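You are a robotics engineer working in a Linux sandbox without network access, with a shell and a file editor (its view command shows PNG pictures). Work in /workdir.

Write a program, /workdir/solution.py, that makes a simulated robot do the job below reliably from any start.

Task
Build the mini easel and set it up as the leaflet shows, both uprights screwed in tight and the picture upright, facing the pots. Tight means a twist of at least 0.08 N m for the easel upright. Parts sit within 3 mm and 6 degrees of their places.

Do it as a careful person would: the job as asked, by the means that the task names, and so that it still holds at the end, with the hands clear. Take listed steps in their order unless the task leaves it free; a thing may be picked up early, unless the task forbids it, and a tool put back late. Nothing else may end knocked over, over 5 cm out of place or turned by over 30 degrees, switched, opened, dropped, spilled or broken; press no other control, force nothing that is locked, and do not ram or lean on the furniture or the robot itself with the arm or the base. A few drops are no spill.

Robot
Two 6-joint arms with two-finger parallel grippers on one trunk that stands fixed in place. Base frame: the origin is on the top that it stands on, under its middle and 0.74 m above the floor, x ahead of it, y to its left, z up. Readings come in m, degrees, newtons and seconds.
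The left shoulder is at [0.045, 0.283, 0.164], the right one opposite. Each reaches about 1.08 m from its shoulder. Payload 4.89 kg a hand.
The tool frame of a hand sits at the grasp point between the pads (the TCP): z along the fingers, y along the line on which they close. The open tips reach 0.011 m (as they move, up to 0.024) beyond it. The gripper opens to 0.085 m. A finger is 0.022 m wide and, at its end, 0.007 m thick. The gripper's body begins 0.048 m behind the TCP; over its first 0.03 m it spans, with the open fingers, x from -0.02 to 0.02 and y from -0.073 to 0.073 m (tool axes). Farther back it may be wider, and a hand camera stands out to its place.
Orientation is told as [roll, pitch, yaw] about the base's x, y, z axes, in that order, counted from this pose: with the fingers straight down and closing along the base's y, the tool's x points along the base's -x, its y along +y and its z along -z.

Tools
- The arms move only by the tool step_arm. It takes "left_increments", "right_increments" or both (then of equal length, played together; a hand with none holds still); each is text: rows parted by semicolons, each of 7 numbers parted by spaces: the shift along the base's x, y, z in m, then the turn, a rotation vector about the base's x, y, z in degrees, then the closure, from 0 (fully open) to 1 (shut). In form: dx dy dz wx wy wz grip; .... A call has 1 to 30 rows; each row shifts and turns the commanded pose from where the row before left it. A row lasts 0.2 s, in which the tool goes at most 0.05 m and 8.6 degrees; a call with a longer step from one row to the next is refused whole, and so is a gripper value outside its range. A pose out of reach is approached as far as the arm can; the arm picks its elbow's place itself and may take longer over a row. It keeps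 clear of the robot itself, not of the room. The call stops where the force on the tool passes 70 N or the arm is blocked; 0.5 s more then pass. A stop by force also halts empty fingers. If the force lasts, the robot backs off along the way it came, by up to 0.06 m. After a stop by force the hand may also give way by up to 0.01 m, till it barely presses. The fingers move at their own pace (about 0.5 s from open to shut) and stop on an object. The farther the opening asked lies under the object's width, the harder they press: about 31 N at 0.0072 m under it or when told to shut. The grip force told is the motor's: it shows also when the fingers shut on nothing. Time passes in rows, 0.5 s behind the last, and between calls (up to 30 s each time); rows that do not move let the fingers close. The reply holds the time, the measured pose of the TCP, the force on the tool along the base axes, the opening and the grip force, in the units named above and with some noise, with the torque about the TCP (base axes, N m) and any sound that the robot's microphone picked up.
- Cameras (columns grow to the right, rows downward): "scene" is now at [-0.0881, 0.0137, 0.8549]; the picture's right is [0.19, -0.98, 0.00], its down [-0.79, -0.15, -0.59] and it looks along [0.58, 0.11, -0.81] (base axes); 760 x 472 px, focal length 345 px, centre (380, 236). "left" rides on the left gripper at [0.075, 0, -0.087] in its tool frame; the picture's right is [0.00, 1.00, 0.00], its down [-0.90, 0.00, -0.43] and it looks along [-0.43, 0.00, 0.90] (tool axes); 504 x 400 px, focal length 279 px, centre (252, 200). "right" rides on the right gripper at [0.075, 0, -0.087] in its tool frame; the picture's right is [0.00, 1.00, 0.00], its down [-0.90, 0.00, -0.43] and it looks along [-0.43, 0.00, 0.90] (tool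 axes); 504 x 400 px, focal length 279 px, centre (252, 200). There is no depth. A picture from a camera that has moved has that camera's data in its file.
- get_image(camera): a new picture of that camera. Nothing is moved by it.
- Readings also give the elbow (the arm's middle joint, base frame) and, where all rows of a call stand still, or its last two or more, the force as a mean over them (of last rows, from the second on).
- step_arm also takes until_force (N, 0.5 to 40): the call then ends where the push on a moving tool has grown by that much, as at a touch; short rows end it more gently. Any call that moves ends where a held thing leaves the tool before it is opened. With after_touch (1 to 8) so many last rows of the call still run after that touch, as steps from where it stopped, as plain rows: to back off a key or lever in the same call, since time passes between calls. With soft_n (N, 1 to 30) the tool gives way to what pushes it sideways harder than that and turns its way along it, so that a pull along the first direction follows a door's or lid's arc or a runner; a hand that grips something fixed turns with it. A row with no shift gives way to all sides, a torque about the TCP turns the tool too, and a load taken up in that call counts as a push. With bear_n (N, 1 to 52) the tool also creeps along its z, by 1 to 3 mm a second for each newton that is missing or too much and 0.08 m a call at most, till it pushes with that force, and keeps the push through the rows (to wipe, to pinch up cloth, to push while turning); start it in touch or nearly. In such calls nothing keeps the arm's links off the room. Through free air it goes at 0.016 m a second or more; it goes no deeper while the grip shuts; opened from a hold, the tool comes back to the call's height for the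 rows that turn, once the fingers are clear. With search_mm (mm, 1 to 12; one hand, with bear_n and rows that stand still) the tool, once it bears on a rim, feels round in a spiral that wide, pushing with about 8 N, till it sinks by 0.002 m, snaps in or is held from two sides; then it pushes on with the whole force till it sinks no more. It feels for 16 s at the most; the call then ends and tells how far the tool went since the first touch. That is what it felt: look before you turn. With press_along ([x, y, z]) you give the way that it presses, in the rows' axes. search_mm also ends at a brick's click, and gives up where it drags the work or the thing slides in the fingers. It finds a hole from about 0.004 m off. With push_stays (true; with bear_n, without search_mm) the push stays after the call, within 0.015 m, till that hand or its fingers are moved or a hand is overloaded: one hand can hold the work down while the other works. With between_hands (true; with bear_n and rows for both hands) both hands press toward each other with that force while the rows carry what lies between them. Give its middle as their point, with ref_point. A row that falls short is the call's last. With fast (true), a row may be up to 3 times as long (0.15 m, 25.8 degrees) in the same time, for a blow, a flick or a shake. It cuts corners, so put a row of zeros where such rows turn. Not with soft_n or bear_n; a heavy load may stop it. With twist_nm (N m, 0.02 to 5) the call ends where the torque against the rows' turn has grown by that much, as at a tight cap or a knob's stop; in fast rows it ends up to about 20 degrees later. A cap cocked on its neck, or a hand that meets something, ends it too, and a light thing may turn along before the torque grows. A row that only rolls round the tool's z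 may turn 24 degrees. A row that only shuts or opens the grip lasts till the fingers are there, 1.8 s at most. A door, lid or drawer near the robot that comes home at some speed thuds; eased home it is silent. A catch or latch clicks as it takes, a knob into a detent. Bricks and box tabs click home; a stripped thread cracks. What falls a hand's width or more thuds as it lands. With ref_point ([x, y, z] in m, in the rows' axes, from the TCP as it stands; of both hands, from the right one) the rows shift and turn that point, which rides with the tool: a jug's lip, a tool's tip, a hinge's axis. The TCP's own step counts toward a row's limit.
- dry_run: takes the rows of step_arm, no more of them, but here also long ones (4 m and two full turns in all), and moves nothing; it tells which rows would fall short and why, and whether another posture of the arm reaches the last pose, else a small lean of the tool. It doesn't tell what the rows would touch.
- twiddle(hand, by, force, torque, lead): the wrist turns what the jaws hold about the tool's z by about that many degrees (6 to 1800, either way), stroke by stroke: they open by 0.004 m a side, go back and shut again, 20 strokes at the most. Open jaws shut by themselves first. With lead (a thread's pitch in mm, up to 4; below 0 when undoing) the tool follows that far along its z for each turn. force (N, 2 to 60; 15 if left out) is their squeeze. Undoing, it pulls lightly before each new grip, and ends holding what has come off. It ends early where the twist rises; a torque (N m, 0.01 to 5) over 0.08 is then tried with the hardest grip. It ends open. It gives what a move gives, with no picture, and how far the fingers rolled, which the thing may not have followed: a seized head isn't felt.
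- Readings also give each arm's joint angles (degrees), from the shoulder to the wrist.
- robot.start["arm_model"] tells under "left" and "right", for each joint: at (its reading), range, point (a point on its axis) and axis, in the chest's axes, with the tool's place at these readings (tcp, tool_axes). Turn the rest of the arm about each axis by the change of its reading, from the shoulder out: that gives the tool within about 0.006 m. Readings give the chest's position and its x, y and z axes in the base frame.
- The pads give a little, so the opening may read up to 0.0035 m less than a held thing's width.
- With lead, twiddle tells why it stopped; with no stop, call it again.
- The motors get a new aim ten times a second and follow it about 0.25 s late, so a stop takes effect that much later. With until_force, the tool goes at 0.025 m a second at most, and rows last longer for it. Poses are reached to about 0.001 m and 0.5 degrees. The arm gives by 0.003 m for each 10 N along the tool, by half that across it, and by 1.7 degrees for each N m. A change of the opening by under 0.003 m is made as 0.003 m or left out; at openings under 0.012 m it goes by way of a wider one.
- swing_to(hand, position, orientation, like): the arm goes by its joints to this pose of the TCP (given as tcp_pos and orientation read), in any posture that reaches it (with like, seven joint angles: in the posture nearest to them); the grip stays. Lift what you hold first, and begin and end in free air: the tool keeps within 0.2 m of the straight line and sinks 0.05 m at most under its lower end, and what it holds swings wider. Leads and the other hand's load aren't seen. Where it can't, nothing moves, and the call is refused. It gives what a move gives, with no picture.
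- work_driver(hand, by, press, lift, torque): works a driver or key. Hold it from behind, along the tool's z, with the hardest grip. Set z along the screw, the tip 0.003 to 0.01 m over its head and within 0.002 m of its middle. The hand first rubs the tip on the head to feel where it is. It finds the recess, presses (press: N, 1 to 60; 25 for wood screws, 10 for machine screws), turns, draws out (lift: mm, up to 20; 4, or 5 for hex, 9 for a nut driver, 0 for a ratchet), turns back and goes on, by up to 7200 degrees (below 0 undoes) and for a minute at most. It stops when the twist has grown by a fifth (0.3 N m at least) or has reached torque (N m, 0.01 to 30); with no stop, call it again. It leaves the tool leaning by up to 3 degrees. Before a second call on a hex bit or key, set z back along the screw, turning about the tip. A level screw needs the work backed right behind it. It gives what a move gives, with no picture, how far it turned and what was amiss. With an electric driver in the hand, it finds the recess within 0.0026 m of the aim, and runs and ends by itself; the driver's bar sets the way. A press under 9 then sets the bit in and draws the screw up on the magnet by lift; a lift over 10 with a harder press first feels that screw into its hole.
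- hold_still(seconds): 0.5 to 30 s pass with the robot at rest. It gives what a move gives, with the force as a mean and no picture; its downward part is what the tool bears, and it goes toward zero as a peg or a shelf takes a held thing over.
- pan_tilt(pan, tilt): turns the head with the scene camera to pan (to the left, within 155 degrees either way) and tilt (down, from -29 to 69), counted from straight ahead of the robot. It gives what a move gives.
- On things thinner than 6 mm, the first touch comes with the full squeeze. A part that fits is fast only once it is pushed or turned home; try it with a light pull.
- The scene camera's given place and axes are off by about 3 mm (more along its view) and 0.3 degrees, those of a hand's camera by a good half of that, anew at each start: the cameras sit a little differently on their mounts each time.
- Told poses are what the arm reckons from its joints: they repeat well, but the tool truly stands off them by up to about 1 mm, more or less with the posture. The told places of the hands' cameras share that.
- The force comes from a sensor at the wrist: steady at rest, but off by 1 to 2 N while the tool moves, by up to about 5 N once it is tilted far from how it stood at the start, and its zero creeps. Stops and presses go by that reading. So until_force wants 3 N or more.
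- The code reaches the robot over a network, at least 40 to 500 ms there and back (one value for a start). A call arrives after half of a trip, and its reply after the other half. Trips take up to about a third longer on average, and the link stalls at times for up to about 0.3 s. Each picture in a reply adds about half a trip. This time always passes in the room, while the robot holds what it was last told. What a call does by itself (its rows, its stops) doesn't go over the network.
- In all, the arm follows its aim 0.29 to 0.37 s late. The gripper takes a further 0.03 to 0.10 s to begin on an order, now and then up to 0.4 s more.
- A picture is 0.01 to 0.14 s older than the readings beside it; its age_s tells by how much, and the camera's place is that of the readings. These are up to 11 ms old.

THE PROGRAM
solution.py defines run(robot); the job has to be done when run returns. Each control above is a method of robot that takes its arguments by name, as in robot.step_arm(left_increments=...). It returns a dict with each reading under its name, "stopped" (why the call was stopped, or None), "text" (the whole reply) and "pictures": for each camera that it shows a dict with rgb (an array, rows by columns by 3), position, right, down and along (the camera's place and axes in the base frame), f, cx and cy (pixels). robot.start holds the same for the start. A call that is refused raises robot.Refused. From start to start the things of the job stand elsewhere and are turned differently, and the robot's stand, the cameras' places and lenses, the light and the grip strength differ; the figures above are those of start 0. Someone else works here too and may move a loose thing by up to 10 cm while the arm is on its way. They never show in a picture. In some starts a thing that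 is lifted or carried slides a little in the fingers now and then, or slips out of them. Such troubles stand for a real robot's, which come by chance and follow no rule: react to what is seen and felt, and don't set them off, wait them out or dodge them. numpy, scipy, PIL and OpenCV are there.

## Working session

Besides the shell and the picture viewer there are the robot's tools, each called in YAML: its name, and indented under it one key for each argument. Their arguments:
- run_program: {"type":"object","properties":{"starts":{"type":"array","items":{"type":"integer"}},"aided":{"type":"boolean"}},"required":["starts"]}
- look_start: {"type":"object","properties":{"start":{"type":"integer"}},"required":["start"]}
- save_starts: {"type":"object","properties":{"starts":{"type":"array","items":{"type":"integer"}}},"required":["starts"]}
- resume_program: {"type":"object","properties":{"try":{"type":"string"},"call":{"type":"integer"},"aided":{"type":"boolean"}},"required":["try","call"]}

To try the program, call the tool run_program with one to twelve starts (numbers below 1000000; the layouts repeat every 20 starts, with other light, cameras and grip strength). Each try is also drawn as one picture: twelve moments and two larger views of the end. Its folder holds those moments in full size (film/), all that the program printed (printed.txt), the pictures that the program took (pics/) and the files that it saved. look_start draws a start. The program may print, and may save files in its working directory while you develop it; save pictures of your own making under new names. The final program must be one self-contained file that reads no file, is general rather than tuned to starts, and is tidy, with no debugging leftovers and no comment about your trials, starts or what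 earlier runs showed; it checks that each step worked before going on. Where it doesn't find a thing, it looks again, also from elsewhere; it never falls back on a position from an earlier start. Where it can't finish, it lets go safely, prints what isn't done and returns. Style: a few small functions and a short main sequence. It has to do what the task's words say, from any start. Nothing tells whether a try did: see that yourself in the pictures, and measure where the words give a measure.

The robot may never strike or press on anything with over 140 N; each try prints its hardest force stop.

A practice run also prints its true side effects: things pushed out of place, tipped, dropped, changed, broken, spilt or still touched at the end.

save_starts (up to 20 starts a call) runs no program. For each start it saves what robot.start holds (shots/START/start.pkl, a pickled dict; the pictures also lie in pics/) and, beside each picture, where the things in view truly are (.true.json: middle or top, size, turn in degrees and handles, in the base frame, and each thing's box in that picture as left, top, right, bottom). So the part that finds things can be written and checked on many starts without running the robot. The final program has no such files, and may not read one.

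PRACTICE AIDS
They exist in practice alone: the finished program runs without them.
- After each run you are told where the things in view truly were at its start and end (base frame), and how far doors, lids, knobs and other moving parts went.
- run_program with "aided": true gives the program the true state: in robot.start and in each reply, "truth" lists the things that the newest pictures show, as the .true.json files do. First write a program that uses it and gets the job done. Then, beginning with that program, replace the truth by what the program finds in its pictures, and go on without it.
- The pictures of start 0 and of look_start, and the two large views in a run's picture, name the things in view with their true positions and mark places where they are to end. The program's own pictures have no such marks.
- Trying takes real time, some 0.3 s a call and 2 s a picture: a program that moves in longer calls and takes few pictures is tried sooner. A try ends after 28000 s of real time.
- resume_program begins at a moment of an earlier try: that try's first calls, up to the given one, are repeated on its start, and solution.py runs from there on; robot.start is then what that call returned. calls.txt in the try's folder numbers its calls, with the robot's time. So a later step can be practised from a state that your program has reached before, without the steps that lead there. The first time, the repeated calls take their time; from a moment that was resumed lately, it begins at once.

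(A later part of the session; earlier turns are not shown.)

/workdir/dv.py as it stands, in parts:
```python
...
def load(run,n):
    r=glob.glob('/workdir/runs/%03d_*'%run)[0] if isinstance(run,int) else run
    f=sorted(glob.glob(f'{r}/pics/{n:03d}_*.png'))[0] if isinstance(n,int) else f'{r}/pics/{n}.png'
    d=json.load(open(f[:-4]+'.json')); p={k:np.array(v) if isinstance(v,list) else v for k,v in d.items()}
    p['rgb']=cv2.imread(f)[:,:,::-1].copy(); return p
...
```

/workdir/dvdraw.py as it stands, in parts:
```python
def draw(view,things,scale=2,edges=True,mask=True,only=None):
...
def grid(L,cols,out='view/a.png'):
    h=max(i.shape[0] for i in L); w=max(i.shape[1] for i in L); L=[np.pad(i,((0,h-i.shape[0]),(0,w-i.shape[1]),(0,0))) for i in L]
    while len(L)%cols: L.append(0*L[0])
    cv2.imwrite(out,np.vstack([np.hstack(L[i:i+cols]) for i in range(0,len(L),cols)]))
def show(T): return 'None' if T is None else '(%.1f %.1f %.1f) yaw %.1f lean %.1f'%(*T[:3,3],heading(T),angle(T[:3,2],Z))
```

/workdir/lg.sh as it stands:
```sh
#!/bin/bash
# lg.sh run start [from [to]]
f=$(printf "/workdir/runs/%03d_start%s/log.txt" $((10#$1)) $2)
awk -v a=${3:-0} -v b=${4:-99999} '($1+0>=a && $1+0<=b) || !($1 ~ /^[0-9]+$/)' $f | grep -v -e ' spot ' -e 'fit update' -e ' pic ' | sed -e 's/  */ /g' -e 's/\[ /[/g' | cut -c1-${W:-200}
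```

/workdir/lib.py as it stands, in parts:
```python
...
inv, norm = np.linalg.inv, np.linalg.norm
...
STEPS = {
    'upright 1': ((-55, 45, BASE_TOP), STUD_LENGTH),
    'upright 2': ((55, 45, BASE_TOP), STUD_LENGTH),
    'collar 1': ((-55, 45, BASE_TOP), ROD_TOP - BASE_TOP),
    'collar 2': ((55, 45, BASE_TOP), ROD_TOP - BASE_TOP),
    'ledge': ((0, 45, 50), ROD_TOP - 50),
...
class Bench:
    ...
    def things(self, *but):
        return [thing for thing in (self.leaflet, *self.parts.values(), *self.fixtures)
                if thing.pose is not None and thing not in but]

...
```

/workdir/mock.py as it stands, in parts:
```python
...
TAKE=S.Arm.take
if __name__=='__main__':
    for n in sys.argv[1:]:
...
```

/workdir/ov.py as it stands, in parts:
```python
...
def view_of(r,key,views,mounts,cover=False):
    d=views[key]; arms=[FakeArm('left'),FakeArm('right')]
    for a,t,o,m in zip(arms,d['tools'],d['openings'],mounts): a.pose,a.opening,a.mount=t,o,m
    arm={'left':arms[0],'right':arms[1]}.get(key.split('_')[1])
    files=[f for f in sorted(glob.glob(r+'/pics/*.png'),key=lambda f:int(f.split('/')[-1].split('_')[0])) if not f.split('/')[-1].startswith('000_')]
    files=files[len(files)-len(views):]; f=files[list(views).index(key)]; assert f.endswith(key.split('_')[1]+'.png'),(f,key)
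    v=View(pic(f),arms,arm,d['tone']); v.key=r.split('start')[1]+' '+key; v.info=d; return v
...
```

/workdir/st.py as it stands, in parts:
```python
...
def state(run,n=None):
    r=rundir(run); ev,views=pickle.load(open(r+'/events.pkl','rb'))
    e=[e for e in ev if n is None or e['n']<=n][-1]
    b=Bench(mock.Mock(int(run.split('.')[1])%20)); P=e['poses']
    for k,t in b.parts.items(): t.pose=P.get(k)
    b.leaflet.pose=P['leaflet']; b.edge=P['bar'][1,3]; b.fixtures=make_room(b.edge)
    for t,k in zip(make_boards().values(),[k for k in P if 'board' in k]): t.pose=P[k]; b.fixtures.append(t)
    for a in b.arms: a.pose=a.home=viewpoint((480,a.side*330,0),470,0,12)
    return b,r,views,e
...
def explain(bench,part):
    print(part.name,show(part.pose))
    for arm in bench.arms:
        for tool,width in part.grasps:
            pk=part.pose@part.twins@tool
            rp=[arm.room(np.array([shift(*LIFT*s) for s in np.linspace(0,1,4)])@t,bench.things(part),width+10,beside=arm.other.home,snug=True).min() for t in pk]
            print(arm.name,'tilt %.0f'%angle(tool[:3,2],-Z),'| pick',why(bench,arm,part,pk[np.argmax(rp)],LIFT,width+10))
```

run_program:
  starts: [212,213,214,215,216,217,218,219,220,221,222,223]

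```text
start 212: the program ran to its end; ended at 1251 s after 412 calls; force stops 0; side effects: none; picture: runs/029_start212/film.png
truly, at the start (base frame, m): easel base middle [0.454, -0.053, 0.013], turned 91.0 degrees; spacer collar middle [0.636, -0.237, 0.021], turned -92.0 degrees; spacer collar middle [0.485, -0.504, 0.012], turned 156.0 degrees; canvas ledge middle [0.515, -0.327, 0.035], turned 180.0 degrees; posy study canvas middle [0.388, 0.248, 0.074], turned 90.0 degrees; canvas clamp middle [0.532, 0.163, 0.023], turned 0.0 degrees; arched crest rail middle [0.531, 0.247, 0.037], turned -180.0 degrees; rinsing beaker middle [0.5, 0.334, 0.037], turned -75.0 degrees; paint tub middle [0.634, 0.328, 0.032], turned 42.0 degrees; easel upright middle [0.515, -0.442, 0.025], turned 90.0 degrees; easel upright middle [0.515, -0.394, 0.025], turned 90.0 degrees; canvas rest board middle [0.496, 0.249, 0.013], turned 90.0 degrees; upright rest board middle [0.515, -0.34, 0.013], turned 90.0 degrees; mini easel leaflet middle [0.191, -0.064, 0.133], turned 84.0 degrees
truly, at the end (base frame, m): easel base middle [0.451, -0.051, 0.013], turned 88.0 degrees; spacer collar middle [0.408, 0.006, 0.038], turned -34.0 degrees; spacer collar middle [0.403, -0.104, 0.038], turned -135.0 degrees; canvas ledge middle [0.414, -0.05, 0.066], turned 88.0 degrees; posy study canvas middle [0.424, -0.049, 0.137], turned 88.0 degrees; canvas clamp middle [0.417, -0.049, 0.204], turned 88.0 degrees; arched crest rail middle [0.405, -0.049, 0.252], turned 88.0 degrees; rinsing beaker middle [0.488, -0.128, 0.044], turned 85.0 degrees; paint tub middle [0.493, 0.022, 0.039], turned -97.0 degrees; easel upright middle [0.403, -0.104, 0.134], turned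 109.0 degrees; easel upright middle [0.408, 0.006, 0.134], turned 123.0 degrees; canvas rest board middle [0.496, 0.249, 0.013], turned 90.0 degrees; upright rest board middle [0.515, -0.34, 0.013], turned 90.0 degrees
install: the beaker is not in its place
The easel is built.
calls 412 time 1251.1 cpu 193

start 213: the program ran to its end; ended at 1257 s after 337 calls; force stops 0; side effects: none; picture: runs/029_start213/film.png
truly, at the start (base frame, m): easel base middle [0.452, 0.034, 0.013], turned -99.0 degrees; spacer collar middle [0.621, 0.02, 0.012], turned 158.0 degrees; spacer collar middle [0.386, -0.207, 0.021], turned 76.0 degrees; canvas ledge middle [0.524, -0.283, 0.035], turned -169.0 degrees; posy study canvas middle [0.383, 0.313, 0.074], turned 94.0 degrees; canvas clamp middle [0.516, 0.505, 0.009], turned -77.0 degrees; arched crest rail middle [0.526, 0.32, 0.037], turned -176.0 degrees; rinsing beaker middle [0.447, 0.385, 0.037], turned -88.0 degrees; paint tub middle [0.592, 0.096, 0.023], turned -120.0 degrees; easel upright middle [0.546, -0.395, 0.025], turned 101.0 degrees; easel upright middle [0.537, -0.348, 0.025], turned 101.0 degrees; canvas rest board middle [0.491, 0.321, 0.013], turned 94.0 degrees; upright rest board middle [0.526, -0.296, 0.013], turned 101.0 degrees; mini easel leaflet middle [0.209, -0.061, 0.133], turned 98.0 degrees
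truly, at the end (base frame, m): easel base middle [0.454, 0.035, 0.013], turned -98.0 degrees; spacer collar middle [0.491, -0.026, 0.038], turned 164.0 degrees; canvas ledge middle [0.49, 0.029, 0.066], turned -98.0 degrees; posy study canvas middle [0.48, 0.03, 0.137], turned -98.0 degrees; canvas clamp middle [0.446, 0.092, 0.032], turned -84.0 degrees; arched crest rail middle [0.526, 0.32, 0.037], turned -176.0 degrees; rinsing beaker middle [0.447, 0.385, 0.037], turned -88.0 degrees; paint tub middle [0.592, 0.096, 0.023], turned -120.0 degrees; easel upright middle [0.49, -0.026, 0.134], turned 113.0 degrees; easel upright middle [0.506, 0.083, 0.134], turned 124.0 degrees; upright rest board middle [0.526, -0.295, 0.013], turned 101.0 degrees; canvas rest board middle [0.491, 0.321, 0.013], turned 94.0 degrees
install: the clamp slipped out of the fingers
install: no grasp of the clamp has room
install: no grasp of the clamp has room
install: no grasp of the clamp has room
install: no grasp of the clamp has room
install: no grasp of the clamp has room
install: no grasp of the clamp has room
install: no grasp of the clamp has room
install: no grasp of the clamp has room
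install: no grasp of the clamp has room
Gave up, because no grasp of the clamp has room. Not in place: clamp, crest, beaker, tub.
calls 337 time 1257.1 cpu 388

start 214: the program ran to its end; ended at 1192 s after 380 calls; force stops 0; side effects: none; picture: runs/029_start214/film.png
truly, at the start (base frame, m): easel base middle [0.453, -0.05, 0.013], turned -87.0 degrees; spacer collar middle [0.53, -0.511, 0.012], turned -86.0 degrees; spacer collar middle [0.64, -0.141, 0.012], turned 104.0 degrees; canvas ledge middle [0.515, -0.327, 0.035], turned 180.0 degrees; posy study canvas middle [0.389, 0.213, 0.074], turned 95.0 degrees; canvas clamp middle [0.599, -0.001, 0.006], turned 71.0 degrees; arched crest rail middle [0.531, 0.223, 0.037], turned -175.0 degrees; rinsing beaker middle [0.469, 0.301, 0.037], turned 95.0 degrees; paint tub middle [0.654, 0.404, 0.023], turned 4.0 degrees; easel upright middle [0.515, -0.442, 0.025], turned 90.0 degrees; easel upright middle [0.515, -0.394, 0.025], turned 90.0 degrees; canvas rest board middle [0.496, 0.223, 0.013], turned 95.0 degrees; upright rest board middle [0.515, -0.34, 0.013], turned 90.0 degrees
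truly, at the end (base frame, m): easel base middle [0.453, -0.048, 0.013], turned -88.0 degrees; spacer collar middle [0.495, 0.009, 0.038], turned -142.0 degrees; canvas ledge middle [0.49, -0.046, 0.066], turned -88.0 degrees; posy study canvas middle [0.479, -0.047, 0.137], turned -87.0 degrees; canvas clamp middle [0.487, -0.046, 0.204], turned -87.0 degrees; arched crest rail middle [0.499, -0.046, 0.252], turned 92.0 degrees; rinsing beaker middle [0.41, 0.025, 0.044], turned 129.0 degrees; paint tub middle [0.416, -0.124, 0.039], turned -41.0 degrees; easel upright middle [0.496, 0.009, 0.134], turned 121.0 degrees; easel upright middle [0.5, -0.101, 0.134], turned 105.0 degrees; upright rest board middle [0.515, -0.339, 0.013], turned 90.0 degrees; canvas rest board middle [0.496, 0.223, 0.013], turned 95.0 degrees
The easel is built.
calls 380 time 1191.2 cpu 178

start 215: the program ran to its end; ended at 1068 s after 359 calls; force stops 0; side effects: none; picture: runs/029_start215/film.png
truly, at the start (base frame, m): easel base middle [0.454, 0.06, 0.013], turned -86.0 degrees; spacer collar middle [0.592, 0.035, 0.012], turned 118.0 degrees; spacer collar middle [0.378, -0.146, 0.021], turned -172.0 degrees; canvas ledge middle [0.456, -0.227, 0.035], turned 174.0 degrees; posy study canvas middle [0.353, 0.335, 0.074], turned 91.0 degrees; canvas clamp middle [0.497, 0.251, 0.023], turned 1.0 degrees; arched crest rail middle [0.496, 0.334, 0.037], turned -179.0 degrees; rinsing beaker middle [0.407, 0.411, 0.037], turned 100.0 degrees; paint tub middle [0.573, 0.521, 0.023], turned -164.0 degrees; easel upright middle [0.445, -0.341, 0.025], turned 84.0 degrees; easel upright middle [0.449, -0.293, 0.025], turned 84.0 degrees; canvas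 rest board middle [0.461, 0.337, 0.013], turned 91.0 degrees; upright rest board middle [0.454, -0.24, 0.013], turned 84.0 degrees; mini easel leaflet middle [0.17, 0.077, 0.133], turned 92.0 degrees
truly, at the end (base frame, m): easel base middle [0.455, 0.062, 0.013], turned -86.0 degrees; spacer collar middle [0.495, 0.12, 0.038], turned 89.0 degrees; spacer collar middle [0.504, 0.01, 0.038], turned 26.0 degrees; canvas ledge middle [0.49, 0.063, 0.066], turned -86.0 degrees; posy study canvas middle [0.481, 0.063, 0.137], turned -86.0 degrees; canvas clamp middle [0.488, 0.064, 0.204], turned -86.0 degrees; arched crest rail middle [0.499, 0.065, 0.252], turned 94.0 degrees; rinsing beaker middle [0.408, 0.133, 0.044], turned 74.0 degrees; paint tub middle [0.42, -0.017, 0.039], turned -173.0 degrees; easel upright middle [0.496, 0.12, 0.134], turned 129.0 degrees; easel upright middle [0.504, 0.01, 0.134], turned 126.0 degrees; mini easel leaflet middle [0.165, 0.076, 0.133], turned 92.0 degrees; upright rest board middle [0.454, -0.24, 0.013], turned 84.0 degrees
The easel is built.
calls 359 time 1068.0 cpu 165

start 216: the program ran to its end; ended at 1108 s after 366 calls; force stops 0; side effects: none; picture: runs/029_start216/film.png
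truly, at the start (base frame, m): easel base middle [0.492, 0.041, 0.013], turned 89.0 degrees; spacer collar middle [0.633, -0.036, 0.012], turned -95.0 degrees; spacer collar middle [0.397, -0.127, 0.021], turned -133.0 degrees; canvas ledge middle [0.488, -0.227, 0.035], turned -177.0 degrees; posy study canvas middle [0.377, 0.326, 0.074], turned 95.0 degrees; canvas clamp middle [0.653, 0.178, 0.01], turned 98.0 degrees; arched crest rail middle [0.52, 0.336, 0.037], turned -175.0 degrees; rinsing beaker middle [0.513, 0.429, 0.037], turned -152.0 degrees; paint tub middle [0.591, 0.514, 0.022], turned -178.0 degrees; easel upright middle [0.495, -0.341, 0.025], turned 93.0 degrees; easel upright middle [0.492, -0.293, 0.025], turned 93.0 degrees; canvas rest board middle [0.484, 0.336, 0.013], turned 95.0 degrees; mini easel leaflet middle [0.191, 0.096, 0.133], turned 85.0 degrees; upright rest board middle [0.489, -0.24, 0.013], turned 93.0 degrees
truly, at the end (base frame, m): easel base middle [0.488, 0.04, 0.013], turned 89.0 degrees; spacer collar middle [0.442, -0.014, 0.038], turned -69.0 degrees; spacer collar middle [0.444, 0.096, 0.038], turned -178.0 degrees; canvas ledge middle [0.451, 0.04, 0.066], turned 89.0 degrees; posy study canvas middle [0.461, 0.04, 0.137], turned 89.0 degrees; canvas clamp middle [0.455, 0.041, 0.204], turned 89.0 degrees; arched crest rail middle [0.443, 0.041, 0.252], turned 88.0 degrees; rinsing beaker middle [0.526, -0.036, 0.044], turned -2.0 degrees; paint tub middle [0.53, 0.114, 0.039], turned 34.0 degrees; easel upright middle [0.442, -0.014, 0.134], turned 121.0 degrees; easel upright middle [0.444, 0.096, 0.134], turned 122.0 degrees; canvas rest board middle [0.484, 0.336, 0.013], turned 95.0 degrees; upright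 rest board middle [0.489, -0.24, 0.013], turned 93.0 degrees
install: the beaker is not where it was
The easel is built.
calls 366 time 1107.3 cpu 154

start 217: the program ran to its end; ended at 1538 s after 511 calls; force stops 0; side effects: none; picture: runs/029_start217/film.png
truly, at the start (base frame, m): easel base middle [0.488, 0.014, 0.013], turned 89.0 degrees; spacer collar middle [0.634, -0.098, 0.012], turned -63.0 degrees; spacer collar middle [0.502, -0.471, 0.012], turned 105.0 degrees; canvas ledge middle [0.515, -0.277, 0.035], turned 180.0 degrees; posy study canvas middle [0.389, 0.294, 0.074], turned 84.0 degrees; canvas clamp middle [0.644, 0.16, 0.011], turned -110.0 degrees; arched crest rail middle [0.531, 0.277, 0.037], turned 174.0 degrees; rinsing beaker middle [0.51, 0.358, 0.037], turned 8.0 degrees; paint tub middle [0.589, 0.417, 0.027], turned -159.0 degrees; easel upright middle [0.515, -0.392, 0.025], turned 90.0 degrees; easel upright middle [0.515, -0.344, 0.025], turned 90.0 degrees; canvas rest board middle [0.497, 0.283, 0.013], turned 84.0 degrees; upright rest board middle [0.515, -0.29, 0.013], turned 90.0 degrees; mini easel leaflet middle [0.204, -0.055, 0.133], turned 90.0 degrees
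truly, at the end (base frame, m): easel base middle [0.485, 0.013, 0.013], turned 89.0 degrees; spacer collar middle [0.44, 0.068, 0.038], turned -8.0 degrees; spacer collar middle [0.439, -0.042, 0.038], turned 98.0 degrees; canvas ledge middle [0.449, 0.012, 0.066], turned 89.0 degrees; posy study canvas middle [0.459, 0.012, 0.137], turned 90.0 degrees; canvas clamp middle [0.452, 0.014, 0.204], turned 90.0 degrees; arched crest rail middle [0.439, 0.012, 0.252], turned -90.0 degrees; rinsing beaker middle [0.525, -0.063, 0.044], turned 169.0 degrees; paint tub middle [0.526, 0.087, 0.039], turned 47.0 degrees; easel upright middle [0.44, 0.068, 0.134], turned 117.0 degrees; easel upright middle [0.439, -0.042, 0.134], turned 114.0 degrees; upright rest board middle [0.515, -0.29, 0.013], turned 90.0 degrees; canvas rest board middle [0.497, 0.283, 0.013], turned 84.0 degrees
install: no grasp of the clamp has room
install: no grasp of the clamp has room
install: the crest does not go home
install: the beaker has moved
install: the beaker has moved
install: the beaker has moved
The easel is built.
calls 511 time 1537.1 cpu 264

start 218: the program ran to its end; ended at 1247 s after 357 calls; force stops 0; side effects: none; picture: runs/029_start218/film.png
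truly, at the start (base frame, m): easel base middle [0.475, -0.111, 0.013], turned 33.0 degrees; spacer collar middle [0.676, -0.157, 0.012], turned -144.0 degrees; spacer collar middle [0.364, -0.288, 0.021], turned 43.0 degrees; canvas ledge middle [0.493, -0.376, 0.035], turned -179.0 degrees; posy study canvas middle [0.42, 0.193, 0.074], turned 91.0 degrees; canvas clamp middle [0.643, 0.08, 0.016], turned -163.0 degrees; arched crest rail middle [0.563, 0.192, 0.037], turned -179.0 degrees; rinsing beaker middle [0.477, 0.262, 0.037], turned 74.0 degrees; paint tub middle [0.456, 0.409, 0.023], turned 20.0 degrees; easel upright middle [0.496, -0.491, 0.025], turned 91.0 degrees; easel upright middle [0.495, -0.443, 0.025], turned 91.0 degrees; canvas rest board middle [0.528, 0.195, 0.013], turned 91.0 degrees; upright rest board middle [0.494, -0.389, 0.013], turned 91.0 degrees; mini easel leaflet middle [0.215, -0.094, 0.133], turned 92.0 degrees
truly, at the end (base frame, m): easel base middle [0.474, -0.11, 0.013], turned 33.0 degrees; spacer collar middle [0.404, -0.102, 0.038], turned -142.0 degrees; spacer collar middle [0.496, -0.042, 0.038], turned -4.0 degrees; canvas ledge middle [0.454, -0.08, 0.066], turned 34.0 degrees; posy study canvas middle [0.458, -0.087, 0.137], turned 33.0 degrees; canvas clamp middle [0.456, -0.081, 0.204], turned 33.0 degrees; arched crest rail middle [0.449, -0.073, 0.252], turned -147.0 degrees; rinsing beaker middle [0.433, -0.184, 0.044], turned 153.0 degrees; paint tub middle [0.559, -0.103, 0.039], turned 131.0 degrees; easel upright middle [0.403, -0.102, 0.134], turned 109.0 degrees; easel upright middle [0.495, -0.042, 0.134], turned 115.0 degrees; upright rest board middle [0.493, -0.387, 0.013], turned 91.0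 degrees; canvas rest board middle [0.528, 0.195, 0.013], turned 91.0 degrees
The easel is built.
calls 357 time 1246.1 cpu 164

start 219: the program ran to its end; ended at 1079 s after 356 calls; force stops 0; side effects: none; picture: runs/029_start219/film.png
truly, at the start (base frame, m): easel base middle [0.503, 0.079, 0.013], turned 92.0 degrees; spacer collar middle [0.657, -0.058, 0.012], turned -138.0 degrees; spacer collar middle [0.377, -0.027, 0.012], turned 59.0 degrees; canvas ledge middle [0.53, -0.232, 0.035], turned 177.0 degrees; posy study canvas middle [0.39, 0.344, 0.074], turned 90.0 degrees; canvas clamp middle [0.534, 0.259, 0.023], turned 0.0 degrees; arched crest rail middle [0.533, 0.342, 0.037], turned -180.0 degrees; rinsing beaker middle [0.478, 0.425, 0.037], turned 90.0 degrees; paint tub middle [0.638, 0.137, 0.023], turned 38.0 degrees; easel upright middle [0.524, -0.346, 0.025], turned 87.0 degrees; easel upright middle [0.527, -0.299, 0.025], turned 87.0 degrees; canvas rest board middle [0.498, 0.345, 0.013], turned 90.0 degrees; upright rest board middle [0.529, -0.245, 0.013], turned 87.0 degrees; mini easel leaflet middle [0.213, 0.053, 0.133], turned 91.0 degrees
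truly, at the end (base frame, m): easel base middle [0.499, 0.081, 0.013], turned 91.0 degrees; spacer collar middle [0.455, 0.025, 0.038], turned -96.0 degrees; spacer collar middle [0.454, 0.134, 0.038], turned 133.0 degrees; canvas ledge middle [0.463, 0.08, 0.066], turned 90.0 degrees; posy study canvas middle [0.472, 0.08, 0.137], turned 91.0 degrees; canvas clamp middle [0.465, 0.08, 0.204], turned 91.0 degrees; arched crest rail middle [0.455, 0.079, 0.252], turned 91.0 degrees; rinsing beaker middle [0.54, 0.006, 0.044], turned -89.0 degrees; paint tub middle [0.539, 0.156, 0.039], turned -52.0 degrees; easel upright middle [0.455, 0.025, 0.134], turned 126.0 degrees; easel upright middle [0.454, 0.135, 0.134], turned 138.0 degrees; canvas rest board middle [0.498, 0.345, 0.013], turned 90.0 degrees; upright rest board middle [0.529, -0.245, 0.013], turned 87.0 degrees
The easel is built.
calls 356 time 1079.2 cpu 155

start 220: the program ran to its end; ended at 1101 s after 361 calls; force stops 0; side effects: none; picture: runs/029_start220/film.png
truly, at the start (base frame, m): easel base middle [0.508, 0.068, 0.013], turned -1.0 degrees; spacer collar middle [0.568, -0.069, 0.018], turned 71.0 degrees; spacer collar middle [0.506, -0.41, 0.012], turned 162.0 degrees; canvas ledge middle [0.506, -0.183, 0.035], turned 177.0 degrees; posy study canvas middle [0.432, 0.369, 0.074], turned 96.0 degrees; canvas clamp middle [0.606, 0.249, 0.015], turned -1.0 degrees; arched crest rail middle [0.574, 0.381, 0.037], turned -174.0 degrees; rinsing beaker middle [0.51, 0.458, 0.037], turned 96.0 degrees; paint tub middle [0.319, 0.494, 0.023], turned -36.0 degrees; easel upright middle [0.5, -0.297, 0.025], turned 87.0 degrees; easel upright middle [0.503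, -0.249, 0.025], turned 87.0 degrees; mini easel leaflet middle [0.202, 0.144, 0.133], turned 96.0 degrees; upright rest board middle [0.505, -0.196, 0.013], turned 87.0 degrees; canvas rest board middle [0.539, 0.381, 0.013], turned 96.0 degrees
truly, at the end (base frame, m): easel base middle [0.507, 0.073, 0.013], turned -3.0 degrees; spacer collar middle [0.564, 0.116, 0.038], turned 60.0 degrees; spacer collar middle [0.455, 0.121, 0.038], turned 7.0 degrees; canvas ledge middle [0.509, 0.109, 0.066], turned -3.0 degrees; posy study canvas middle [0.509, 0.099, 0.137], turned -3.0 degrees; canvas clamp middle [0.509, 0.107, 0.204], turned -2.0 degrees; arched crest rail middle [0.51, 0.118, 0.252], turned 177.0 degrees; rinsing beaker middle [0.43, 0.036, 0.044], turned 121.0 degrees; paint tub middle [0.58, 0.03, 0.039], turned -173.0 degrees; easel upright middle [0.454, 0.121, 0.134], turned 128.0 degrees; easel upright middle [0.564, 0.116, 0.134], turned 130.0 degrees; upright rest board middle [0.505, -0.196, 0.013], turned 87.0 degrees; canvas rest board middle [0.539, 0.381, 0.013], turned 96.0 degrees; mini easel leaflet middle [0.204, 0.143, 0.133], turned 95.0 degrees
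The easel is built.
calls 361 time 1100.8 cpu 180

start 221: the program ran to its end; ended at 1666 s after 701 calls; force stops 0; side effects: none; picture: runs/029_start221/film.png
truly, at the start (base frame, m): easel base middle [0.507, -0.022, 0.013], turned 88.0 degrees; spacer collar middle [0.58, -0.237, 0.021], turned 103.0 degrees; spacer collar middle [0.494, -0.23, 0.021], turned -144.0 degrees; canvas ledge middle [0.484, -0.332, 0.035], turned -177.0 degrees; posy study canvas middle [0.407, 0.24, 0.074], turned 90.0 degrees; canvas clamp middle [0.389, 0.055, 0.009], turned -90.0 degrees; arched crest rail middle [0.55, 0.237, 0.037], turned 180.0 degrees; rinsing beaker middle [0.495, 0.32, 0.037], turned 90.0 degrees; paint tub middle [0.483, 0.405, 0.023], turned -168.0 degrees; easel upright middle [0.491, -0.446, 0.025], turned 93.0 degrees; easel upright middle [0.488, -0.398, 0.025], turned 93.0 degrees; canvas rest board middle [0.515, 0.24, 0.013], turned 90.0 degrees; upright rest board middle [0.485, -0.345, 0.013], turned 93.0 degrees; mini easel leaflet middle [0.201, -0.096, 0.133], turned 97.0 degrees
truly, at the end (base frame, m): easel base middle [0.466, -0.063, 0.013], turned 84.0 degrees; spacer collar middle [0.416, -0.114, 0.038], turned 23.0 degrees; spacer collar middle [0.427, -0.004, 0.038], turned -122.0 degrees; canvas ledge middle [0.431, -0.06, 0.066], turned 84.0 degrees; posy study canvas middle [0.44, -0.059, 0.137], turned 84.0 degrees; canvas clamp middle [0.432, -0.06, 0.204], turned 84.0 degrees; arched crest rail middle [0.422, -0.058, 0.252], turned 84.0 degrees; rinsing beaker middle [0.498, -0.143, 0.044], turned -82.0 degrees; paint tub middle [0.514, 0.007, 0.039], turned 36.0 degrees; easel upright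 middle [0.416, -0.113, 0.134], turned 100.0 degrees; easel upright middle [0.427, -0.004, 0.134], turned 120.0 degrees; upright rest board middle [0.485, -0.345, 0.013], turned 93.0 degrees; canvas rest board middle [0.515, 0.24, 0.013], turned 90.0 degrees
install: the upright 1 does not go home
install: the left arm has no free way
install: the upright 1 does not go home
install: the left arm has no free way
install: the clamp slipped out of the fingers
The easel is built.
calls 701 time 1666.1 cpu 251

start 222: the program ran to its end; ended at 1199 s after 391 calls; force stops 0; side effects: none; picture: runs/029_start222/film.png
truly, at the start (base frame, m): easel base middle [0.512, -0.012, 0.013], turned 100.0 degrees; spacer collar middle [0.444, -0.495, 0.012], turned 30.0 degrees; spacer collar middle [0.374, -0.109, 0.012], turned 96.0 degrees; canvas ledge middle [0.511, -0.277, 0.035], turned -179.0 degrees; posy study canvas middle [0.403, 0.279, 0.074], turned 96.0 degrees; canvas clamp middle [0.554, 0.207, 0.023], turned 6.0 degrees; arched crest rail middle [0.546, 0.29, 0.037], turned -174.0 degrees; rinsing beaker middle [0.483, 0.367, 0.037], turned 96.0 degrees; paint tub middle [0.659, 0.366, 0.029], turned -132.0 degrees; easel upright middle [0.513, -0.391, 0.025], turned 91.0 degrees; easel upright middle [0.512, -0.343, 0.025], turned 91.0 degrees; upright rest board middle [0.511, -0.29, 0.013], turned 91.0 degrees; canvas rest board middle [0.511, 0.289, 0.013], turned 96.0 degrees; mini easel leaflet middle [0.191, -0.06, 0.133], turned 98.0 degrees
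truly, at the end (base frame, m): easel base middle [0.507, -0.012, 0.013], turned 99.0 degrees; spacer collar middle [0.471, -0.073, 0.038], turned 5.0 degrees; spacer collar middle [0.455, 0.035, 0.038], turned -119.0 degrees; canvas ledge middle [0.472, -0.018, 0.066], turned 98.0 degrees; posy study canvas middle [0.481, -0.016, 0.137], turned 98.0 degrees; canvas clamp middle [0.474, -0.017, 0.204], turned 99.0 degrees; arched crest rail middle [0.463, -0.018, 0.252], turned 98.0 degrees; rinsing beaker middle [0.557, -0.08, 0.044], turned -89.0 degrees; paint tub middle [0.537, 0.068, 0.039], turned 87.0 degrees; easel upright middle [0.471, -0.073, 0.134], turned 109.0 degrees; easel upright middle [0.455, 0.036, 0.134], turned 112.0 degrees; upright rest board middle [0.511, -0.29, 0.013], turned 91.0 degrees; canvas rest board middle [0.511, 0.289, 0.013], turned 96.0 degrees
install: the ledge slipped out of the fingers
The easel is built.
calls 391 time 1198.4 cpu 202

start 223: the program ran to its end; ended at 1095 s after 353 calls; force stops 0; side effects: none; picture: runs/029_start223/film.png
truly, at the start (base frame, m): easel base middle [0.449, -0.059, 0.013], turned 99.0 degrees; spacer collar middle [0.599, -0.145, 0.012], turned -151.0 degrees; spacer collar middle [0.417, -0.23, 0.021], turned 166.0 degrees; canvas ledge middle [0.515, -0.327, 0.035], turned 180.0 degrees; posy study canvas middle [0.407, 0.24, 0.074], turned 90.0 degrees; canvas clamp middle [0.657, 0.048, 0.009], turned 81.0 degrees; arched crest rail middle [0.55, 0.237, 0.037], turned 180.0 degrees; rinsing beaker middle [0.466, 0.304, 0.037], turned 63.0 degrees; paint tub middle [0.569, 0.329, 0.032], turned 96.0 degrees; easel upright middle [0.515, -0.442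, 0.025], turned 90.0 degrees; easel upright middle [0.515, -0.394, 0.025], turned 90.0 degrees; canvas rest board middle [0.515, 0.24, 0.013], turned 90.0 degrees; upright rest board middle [0.515, -0.34, 0.013], turned 90.0 degrees; mini easel leaflet middle [0.215, -0.05, 0.133], turned 90.0 degrees
truly, at the end (base frame, m): easel base middle [0.444, -0.058, 0.013], turned 97.0 degrees; spacer collar middle [0.407, -0.118, 0.038], turned -91.0 degrees; spacer collar middle [0.392, -0.009, 0.038], turned -167.0 degrees; canvas ledge middle [0.408, -0.063, 0.066], turned 97.0 degrees; posy study canvas middle [0.417, -0.06, 0.137], turned 97.0 degrees; canvas clamp middle [0.411, -0.062, 0.204], turned 97.0 degrees; arched crest rail middle [0.4, -0.063, 0.252], turned 98.0 degrees; rinsing beaker middle [0.494, -0.127, 0.044], turned -80.0 degrees; paint tub middle [0.475, 0.023, 0.039], turned -30.0 degrees; easel upright middle [0.407, -0.118, 0.134], turned 97.0 degrees; easel upright middle [0.393, -0.009, 0.134], turned 119.0 degrees; upright rest board middle [0.515, -0.34, 0.013], turned 90.0 degrees; canvas rest board middle [0.515, 0.24, 0.013], turned 90.0 degrees
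The easel is built.
calls 353 time 1094.7 cpu 181
```

```bash
cd /workdir && grep TROUBLE runs/029_start213/log.txt | head -4; n=$(grep "no grasp" runs/029_start213/log.txt | head -1 | awk '{print $1}'); cat > t45.py <<'E'
"""the state at a measure that ended at call n: t45.py run.start n name"""
from st import *
run,n,name=sys.argv[1],int(sys.argv[2]),sys.argv[3]
def measured(run,n,name):
    b,r,views,e=state(run,n); p=b.parts[name]; ev=pickle.load(open(r+'/events.pkl','rb'))[0]
    es=[e for e in ev if e['n']<=n and e['who']=='refined' and e['name']==name]; es=[e for e in es if e['n']==es[-1]['n']]
    e=max(es,key=lambda e:e['r'][1]); p.pose=e['after']; b.seated=[b.parts[k] for k in list(STEPS)[:list(STEPS).index(name)]]
    return b,p,[view_of(r,k,views,e['mounts']) for k in e['views']]
if __name__=='__main__':
    b,p,V=measured(run,n,name); print('local',show(inv(b.base.pose)@p.pose))
    grid([draw(v,b.things(),1,True,True,[p]) for v in V],3)
    explain(b,p)
E
python3 t45.py 29.213 $n clamp | awk 'NR<3 || NR%4==0'
```

```text
236  794.8 TROUBLE the clamp slipped out of the fingers
251  867.7 TROUBLE no grasp of the clamp has room
266  937.3 TROUBLE no grasp of the clamp has room
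276  962.8 TROUBLE no grasp of the clamp has room
local (6.4 -31.2 28.5) yaw -0.5 lean 10.3
clamp (422.2 33.5 28.0) yaw -98.1 lean 10.3
left tilt 0 | pick canvas -14 ledge -10
left tilt 0 | pick canvas -14 upright 2 -11
left tilt 20 | pick canvas -33 upright 1 -21
left tilt 20 | pick canvas -33 upright 1 -28
left tilt 20 | pick canvas -32 ledge -10
left tilt 20 | pick canvas -23 ledge -10
left tilt 180 | pick none -894 leaflet -894
left tilt 150 | pick none -819 leaflet -819
left tilt 150 | pick none -771 leaflet -771
left tilt 90 | pick none -196 leaflet -196
left tilt 90 | pick none -178 leaflet -178
left tilt 90 | pick none -179 leaflet -179
left tilt 90 | pick none -250 leaflet -250
left tilt 90 | pick none -270 leaflet -270
left tilt 90 | pick leaflet -186 none -171
right tilt 0 | pick canvas -14 ledge -10
right tilt 0 | pick canvas -14 upright 2 -11
right tilt 20 | pick canvas -33 upright 1 -21
right tilt 20 | pick canvas -33 upright 1 -28
right tilt 20 | pick canvas -32 ledge -10
right tilt 20 | pick canvas -23 ledge -10
right tilt 180 | pick none -876 leaflet -876
right tilt 150 | pick none -770 leaflet -770
right tilt 150 | pick none -898 leaflet -898
right tilt 90 | pick none -196 leaflet -196
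right tilt 90 | pick none -178 leaflet -178
right tilt 90 | pick none -179 leaflet -179
right tilt 90 | pick none -203 leaflet -203
right tilt 90 | pick bar -49 base -33
right tilt 90 | pick none -270 leaflet -270
```

View /workdir/view/a.png

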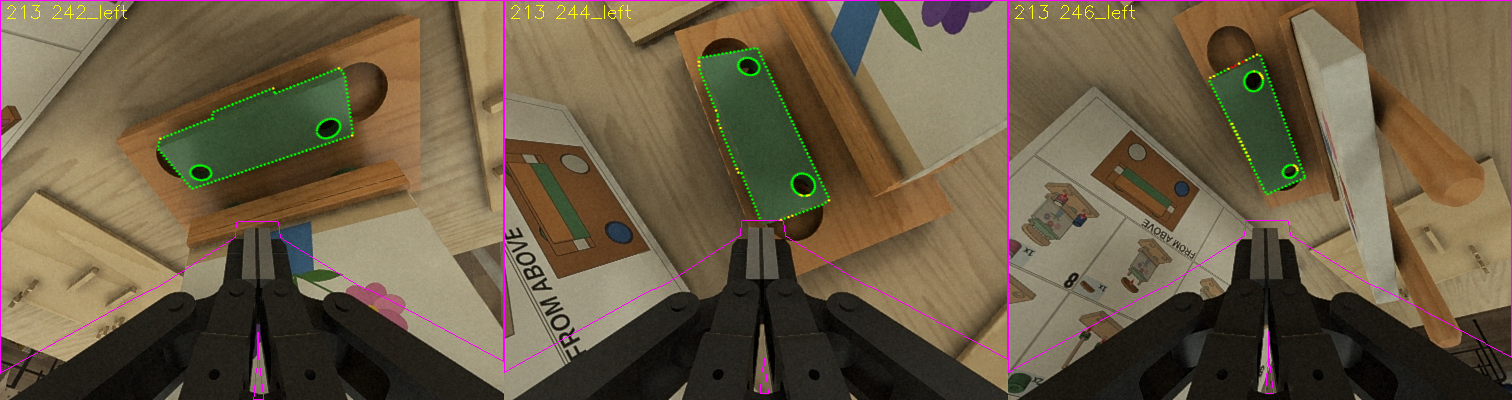

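```bash
cd /workdir && grep -n "dislodge\|TROUBLE" runs/029_start213/log.txt | sed 's/  */ /g' | cut -c1-190 | head -24; W=170 ./lg.sh 29 213 230 236 | grep -v "fit "; echo; grep "dislodge\|TROUBLE" runs/029_start217/log.txt | sed 's/  */ /g' | cut -c1-190; echo;  grep "TROUBLE" runs/029_start221/log.txt runs/029_start212/log.txt runs/029_start216/log.txt
```

```text
594:236 794.8 TROUBLE the clamp slipped out of the fingers
710:247 854.5 step l <genexpr><park<dislodge 19 [540.8 330. 378.7] [-0.4 11.8 0. ] F [ 0. -0.2 0.4] op 0.0 
711:248 857.8 step r <genexpr><dislodge<fetch 13 [361.9 -49.4 121.3] [-0.2 -0.2 59.8] F [-0.8 0. 0.3] op 0.0 
712:249 861.8 step r line<dislodge<fetch 16 {'until_force': 7} [362.6 -49.7 53.2] [ 0.3 0.2 60.2] F [-1.1 -0.2 0.9] op 0.0 
713:250 865.5 step r line<dislodge<fetch 15 {'until_force': 10} [393.6 3.5 51.6] [-0.1 0. 59.7] F [-1.7 0.1 0.5] op 0.0 
714:251 867.7 step r line<dislodge<fetch 7 [390.3 -2. 122. ] [-0.1 -0.1 59.6] F [-1.5 -0.4 -0.2] op 0.0 
715:251 867.7 TROUBLE no grasp of the clamp has room
807:262 925.1 step l <genexpr><dislodge<fetch 30 [379.1 -13.5 259.6] [ 0. 37. -112.9] F [ 0.8 0.6 -0.4] op 0.0 
808:263 927.4 step l <genexpr><dislodge<fetch 8 [378.6 -17.2 124.6] [ 0. 38.8 -119.8] F [0.7 0.4 0.6] op 0.0 
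809:264 931.4 step l line<dislodge<fetch 16 {'until_force': 7} [377.8 -17.4 54.9] [ 0. 38.7 -119.8] F [0.8 0.3 0.6] op 0.0 
810:265 935.1 step l line<dislodge<fetch 15 {'until_force': 10} [409.3 37.8 54.4] [ 0. 38.7 -120.3] F [ 0.1 0.5 -0.3] op 0.0 
811:266 937.3 step l line<dislodge<fetch 7 [405.6 32.5 124.6] [ 0. 38.7 -120.3] F [ 0.2 0.4 -0.1] op 0.0 
812:266 937.3 TROUBLE no grasp of the clamp has room
928:276 962.8 TROUBLE no grasp of the clamp has room
1019:286 1005.4 TROUBLE no grasp of the clamp has room
1110:296 1050.0 TROUBLE no grasp of the clamp has room
1201:306 1095.8 TROUBLE no grasp of the clamp has room
1292:316 1142.6 TROUBLE no grasp of the clamp has room
1383:326 1184.6 TROUBLE no grasp of the clamp has room
1474:336 1226.8 TROUBLE no grasp of the clamp has room
230 780.9 step l line<close_in<fetch 3 [516.2 507.8 79.1] [-5.8 -3.9 -77.5] F [0. 0. 0.3] op 69.2 
231 784.3 step l close_in<fetch<build 9 {'until_force': 7} [517.4 507.5 30.9] [-5.8 -3.9 -76.9] F [0.2 0.4 0.1] op 69.2 
232 786.1 step l fingers<take<close_in<fetch 1 [517.5 507.3 31.2] [-5.8 -3.6 -76.9] F [0. -0.2 0.2] op 50.8 
233 788.2 step l line<fetch<build 7 [517.2 507.1 100.6] [-5.8 -3.5 -76.9] F [-0.2 0.5 -0.6] op 50.8 
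234 792.5 step l <genexpr><aims 17 [315.5 30.7 330.7] [-0.1 0. -98.3] F [0.9 -0.4 -0.8] op 50.8 
236 794.8 step l <genexpr><aims 7 [469.5 30.4 314.8] [-0.2 0.1 -98.3] F [-0.1 0.3 -0.5] op 0.0 heard: thud | STOP stopped in row 6 (left hand): the held thing left the to
236 794.8 TROUBLE the clamp slipped out of the fingers

240 851.2 step l <genexpr><dislodge<fetch 11 [692.4 244.1 102. ] [ 0.2 -0.2 60.2] F [-0.6 0. 0.4] op 0.0 
241 855.4 step l line<dislodge<fetch 16 {'until_force': 7} [693.8 244.2 32.1] [ 0. 0.3 60.1] F [-0.3 0. 0.4] op 0.0 
242 859.3 step l line<dislodge<fetch 15 {'until_force': 10} [663. 191.1 31.9] [-0.1 -0.2 59.8] F [-0.5 1. 0.5] op 0.0 
243 861.6 step l line<dislodge<fetch 7 [665.2 196.3 101.7] [-0.1 -0.2 59.8] F [-0.6 0. -0.4] op 0.0 
243 861.6 TROUBLE no grasp of the clamp has room
254 914.9 step l <genexpr><dislodge<fetch 27 [617. 219.9 110.2] [ -0.1 0. -90.2] F [-0.9 -0.5 0.3] op 0.0 
255 919.0 step l line<dislodge<fetch 16 {'until_force': 7} [617.6 218.9 39.9] [ 0. 0. -90.1] F [-0.9 -0.2 0.5] op 0.0 
256 922.9 step l line<dislodge<fetch 15 {'until_force': 10} [615.4 156. 39.9] [ -0.1 0. -90.1] F [-1. 0.2 0.4] op 0.0 
257 925.2 step l line<dislodge<fetch 7 [615.8 162. 109.9] [ 0. 0. -90.1] F [-0.1 -0.1 -0.5] op 0.0 
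257 925.2 TROUBLE no grasp of the clamp has room
364 1176.8 TROUBLE the crest does not go home
415 1293.9 TROUBLE the beaker has moved
424 1312.8 TROUBLE the beaker has moved
433 1331.6 TROUBLE the beaker has moved

runs/029_start221/log.txt:177  359.7 TROUBLE the upright 1 does not go home
runs/029_start221/log.txt:181  363.2 TROUBLE the left arm has no free way
runs/029_start221/log.txt:304  562.9 TROUBLE the upright 1 does not go home
runs/029_start221/log.txt:308  566.4 TROUBLE the left arm has no free way
runs/029_start221/log.txt:575 1358.1 TROUBLE the clamp slipped out of the fingers
runs/029_start212/log.txt:330 1059.7 TROUBLE the beaker is not in its place
runs/029_start216/log.txt:293  932.5 TROUBLE the beaker is not where it was
```

```bash
cd /workdir && grep "touch<screw_in<\|line<touch\|measure_easel\|TROUBLE" runs/029_start221/log.txt | awk '$1<200' | sed 's/  */ /g' | cut -c1-170 | awk '!/measure_easel/ || NR%4==0' | head -60
```

```text
 61 160.0 fit measure_easel base ['059_left', '061_left'] 0.93 1.41 (506.5 -21.6 -0.2) y87.5 l0.0 moved [-0. -0. -0. -0. 0. 0.] err 
 64 167.8 step l line<touch<screw_in 10 {'until_force': 4} [469.2 -70.4 249.2] [ 0.4 0.8 87.7] F [-0.6 -0.5 0.7] op 15.9 
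 65 169.3 step l touch<screw_in<build 4 {'bear_n': 4} [469.3 -70.4 249.1] [ 0.4 0.8 87.8] F [-0.6 -0.1 4.9] op 15.9 
 70 178.0 step l line<touch<screw_in 10 {'until_force': 4} [459. -72.1 248. ] [ 0.3 0.8 87.3] F [-1.1 -1.7 0.9] op 15.9 STOP stopped in row 10 (left hand): the force on t
 71 179.4 step l touch<screw_in<build 4 {'bear_n': 4} [459.3 -72.2 247.9] [ 0.3 0.9 87.3] F [-3.3 -4.5 4. ] op 15.9 
 76 186.4 fit measure_easel base ['074_left', '076_left'] 0.92 1.40 (504.2 -24.6 -0.2) y87.1 l0.0 moved [ 0. 0. -0. 0. 0. -0.] err 
 79 194.6 step l line<touch<screw_in 10 {'until_force': 4} [466.8 -73.5 249. ] [ 0.2 1.1 86.9] F [ 0.1 -0.4 1.3] op 15.9 
 80 196.1 step l touch<screw_in<build 4 {'bear_n': 4} [466.8 -73.5 249. ] [ 0.2 1. 86.9] F [ 0.2 -0.4 3.4] op 15.9 
 85 204.5 step l line<touch<screw_in 10 {'until_force': 4} [457.1 -73.3 248.4] [ 0.2 1. 86.9] F [-0.1 -0.3 0.5] op 15.9 
 86 205.9 step l touch<screw_in<build 4 {'bear_n': 4} [455.7 -74.7 247.1] [ 0.2 1.1 86.8] F [-2.3 -3.6 2.8] op 15.9 
 91 212.9 fit measure_easel base ['089_left', '091_left'] 0.93 1.40 (500.3 -29.5 -0.2) y86.9 l0.0 moved [ 0. 0. -0. 0. 0. -0.] err 
 94 221.0 step l line<touch<screw_in 10 {'until_force': 4} [464.5 -78.6 249.4] [ 0.1 0.6 86.8] F [-0.2 -0.8 0.8] op 15.9 
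 95 222.5 step l touch<screw_in<build 4 {'bear_n': 4} [464.6 -78.7 249. ] [ 0.1 0.6 86.8] F [-0.4 0.1 3.4] op 15.9 
100 230.8 step l line<touch<screw_in 10 {'until_force': 4} [454.5 -77.7 248.9] [ 0. 1.1 86.8] F [-0.1 0.3 0.7] op 15.9 
101 232.3 step l touch<screw_in<build 4 {'bear_n': 4} [454.6 -77.7 248.8] [ 0. 1.1 86.8] F [-0.3 0.4 4.7] op 15.9 
106 239.3 fit measure_easel base ['104_left', '106_left'] 0.93 1.40 (500.6 -29.6 -0.1) y86.9 l0.0 moved [-0. -0. 0. -0. 0. 0.] err 
109 247.2 step l line<touch<screw_in 10 {'until_force': 4} [463.6 -77. 249. ] [ 0.1 1.1 87. ] F [ 0.2 -0.1 0.4] op 15.9 
110 248.6 step l touch<screw_in<build 4 {'bear_n': 4} [463.7 -77. 248.9] [ 0.1 1.1 87. ] F [0.2 0. 3. ] op 15.9 
115 256.8 step l line<touch<screw_in 9 {'until_force': 4} [453.2 -76.8 249.3] [-0.2 0.6 86.9] F [ 0. -0.2 0.8] op 15.9 
116 258.2 step l touch<screw_in<build 4 {'bear_n': 4} [452.4 -78.2 247.6] [-0.2 0.8 86.9] F [-1.5 -5.6 3.8] op 15.9 
121 265.2 fit measure_easel base ['119_left', '121_left'] 0.94 1.42 (497.6 -36.1 -0.1) y87.2 l0.1 moved [ 0. 0. -0. 0. 0. -0.] err 
124 273.3 step l line<touch<screw_in 10 {'until_force': 4} [459. -85.7 249.7] [-0.2 -0.6 87.3] F [0.1 0. 0.5] op 15.9 
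125 274.8 step l touch<screw_in<build 4 {'bear_n': 4} [458.9 -85.6 248.3] [-0.1 -0.6 87.3] F [-0.2 -0.1 5. ] op 15.9 
130 282.9 step l line<touch<screw_in 9 {'until_force': 4} [449.6 -84.8 250.1] [-0.2 -1. 87.4] F [-0.1 -0.3 0.6] op 15.9 
131 284.3 step l touch<screw_in<build 4 {'bear_n': 4} [448.7 -86. 246.8] [-0.1 -0.9 87.3] F [-2.5 -4. 2.5] op 15.9 
136 289.6 fit measure_easel base ['134_left', '136_left'] 0.93 1.43 (494.9 -40.6 -0.4) y87.1 l0.1 moved [ 0. 0. -0.1 -0. 0. -0. ] err 
139 297.6 step l line<touch<screw_in 10 {'until_force': 4} [455.7 -90.8 249.2] [-0.1 -1.4 86.8] F [-0.3 -0.7 0.8] op 15.9 
140 299.1 step l touch<screw_in<build 4 {'bear_n': 4} [456. -91.1 248.2] [-0.1 -1.5 86.8] F [-0.2 0. 5.1] op 15.9 
145 307.5 step l line<touch<screw_in 10 {'until_force': 4} [445. -91. 248.3] [-0.4 -1.7 87.4] F [-0.1 -0.3 1.2] op 15.9 
146 308.9 step l touch<screw_in<build 4 {'bear_n': 4} [445. -91. 248.2] [-0.4 -1.7 87.4] F [-0.3 0.3 5.7] op 15.9 
151 314.3 fit measure_easel base ['149_left', '151_left'] 0.96 1.46 (494.8 -40.5 -0.7) y87.1 l0.1 moved [ 0. 0. -0.1 -0. 0. -0. ] err 
154 321.5 step l line<touch<screw_in 10 {'until_force': 4} [456.4 -92.2 249.1] [-0.2 -1.3 87. ] F [ 0. -0.7 0.8] op 15.9 
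155 322.9 step l touch<screw_in<build 4 {'bear_n': 4} [456.2 -92.2 248.5] [-0.1 -1.3 87. ] F [ 0.3 -0.6 5. ] op 15.9 
160 331.2 step l line<touch<screw_in 10 {'until_force': 4} [445.4 -92. 248.8] [ 0. -1.8 87. ] F [-0.3 -0.3 0.1] op 15.9 
161 332.7 step l touch<screw_in<build 4 {'bear_n': 4} [445.5 -92.1 248.4] [ 0. -1.8 87. ] F [-0.4 -0.1 4.5] op 15.9 
166 338.2 fit measure_easel base ['164_left', '166_left'] 0.94 1.44 (495.0 -40.4 -0.9) y87.1 l0.1 moved [ 0. 0. -0. -0. 0. -0.] err 
169 346.6 step l line<touch<screw_in 10 {'until_force': 4} [457.4 -92.1 249.6] [ 0.1 -1.3 87. ] F [ 0.1 -0.2 0.7] op 15.9 
170 348.0 step l touch<screw_in<build 4 {'bear_n': 4} [457.4 -92. 248.1] [ 0.2 -1.3 87. ] F [ 0.2 -0.1 5.1] op 15.9 
175 356.6 step l line<touch<screw_in 10 {'until_force': 4} [447.8 -91.6 249.2] [ 0.2 -1.8 87. ] F [-0.5 -0.5 0.7] op 15.9 
176 358.0 step l touch<screw_in<build 4 {'bear_n': 4} [447. -91.8 246.8] [ 0.2 -1.8 86.9] F [-1.7 -1.3 3.1] op 15.9 
177 359.7 TROUBLE the upright 1 does not go home
181 363.2 TROUBLE the left arm has no free way
186 372.9 fit measure_easel base ['186_left'] 0.94 1.42 (492.4 -45.3 -0.8) y87.5 l0.1 moved [-0. -0. 0. 0. 0. 0.] err 
191 382.3 step l line<touch<screw_in 11 {'until_force': 4} [455.4 -95.6 248.5] [-0.3 -2.3 72.7] F [ 0.1 -0.3 1.5] op 15.9 
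192 383.7 step l touch<screw_in<build 4 {'bear_n': 4} [455.5 -95.6 248.5] [-0.2 -2.2 72.7] F [ 0.4 -0.1 3.8] op 15.9 
197 392.1 step l line<touch<screw_in 10 {'until_force': 4} [445.2 -95.6 248.9] [-0.2 -2.2 72.1] F [ 0. -0.7 0.1] op 15.9 
198 393.5 step l touch<screw_in<build 4 {'bear_n': 4} [444.7 -97.1 246.9] [-0.2 -2.1 72.1] F [ 0. -4.8 3.3] op 15.9 
```

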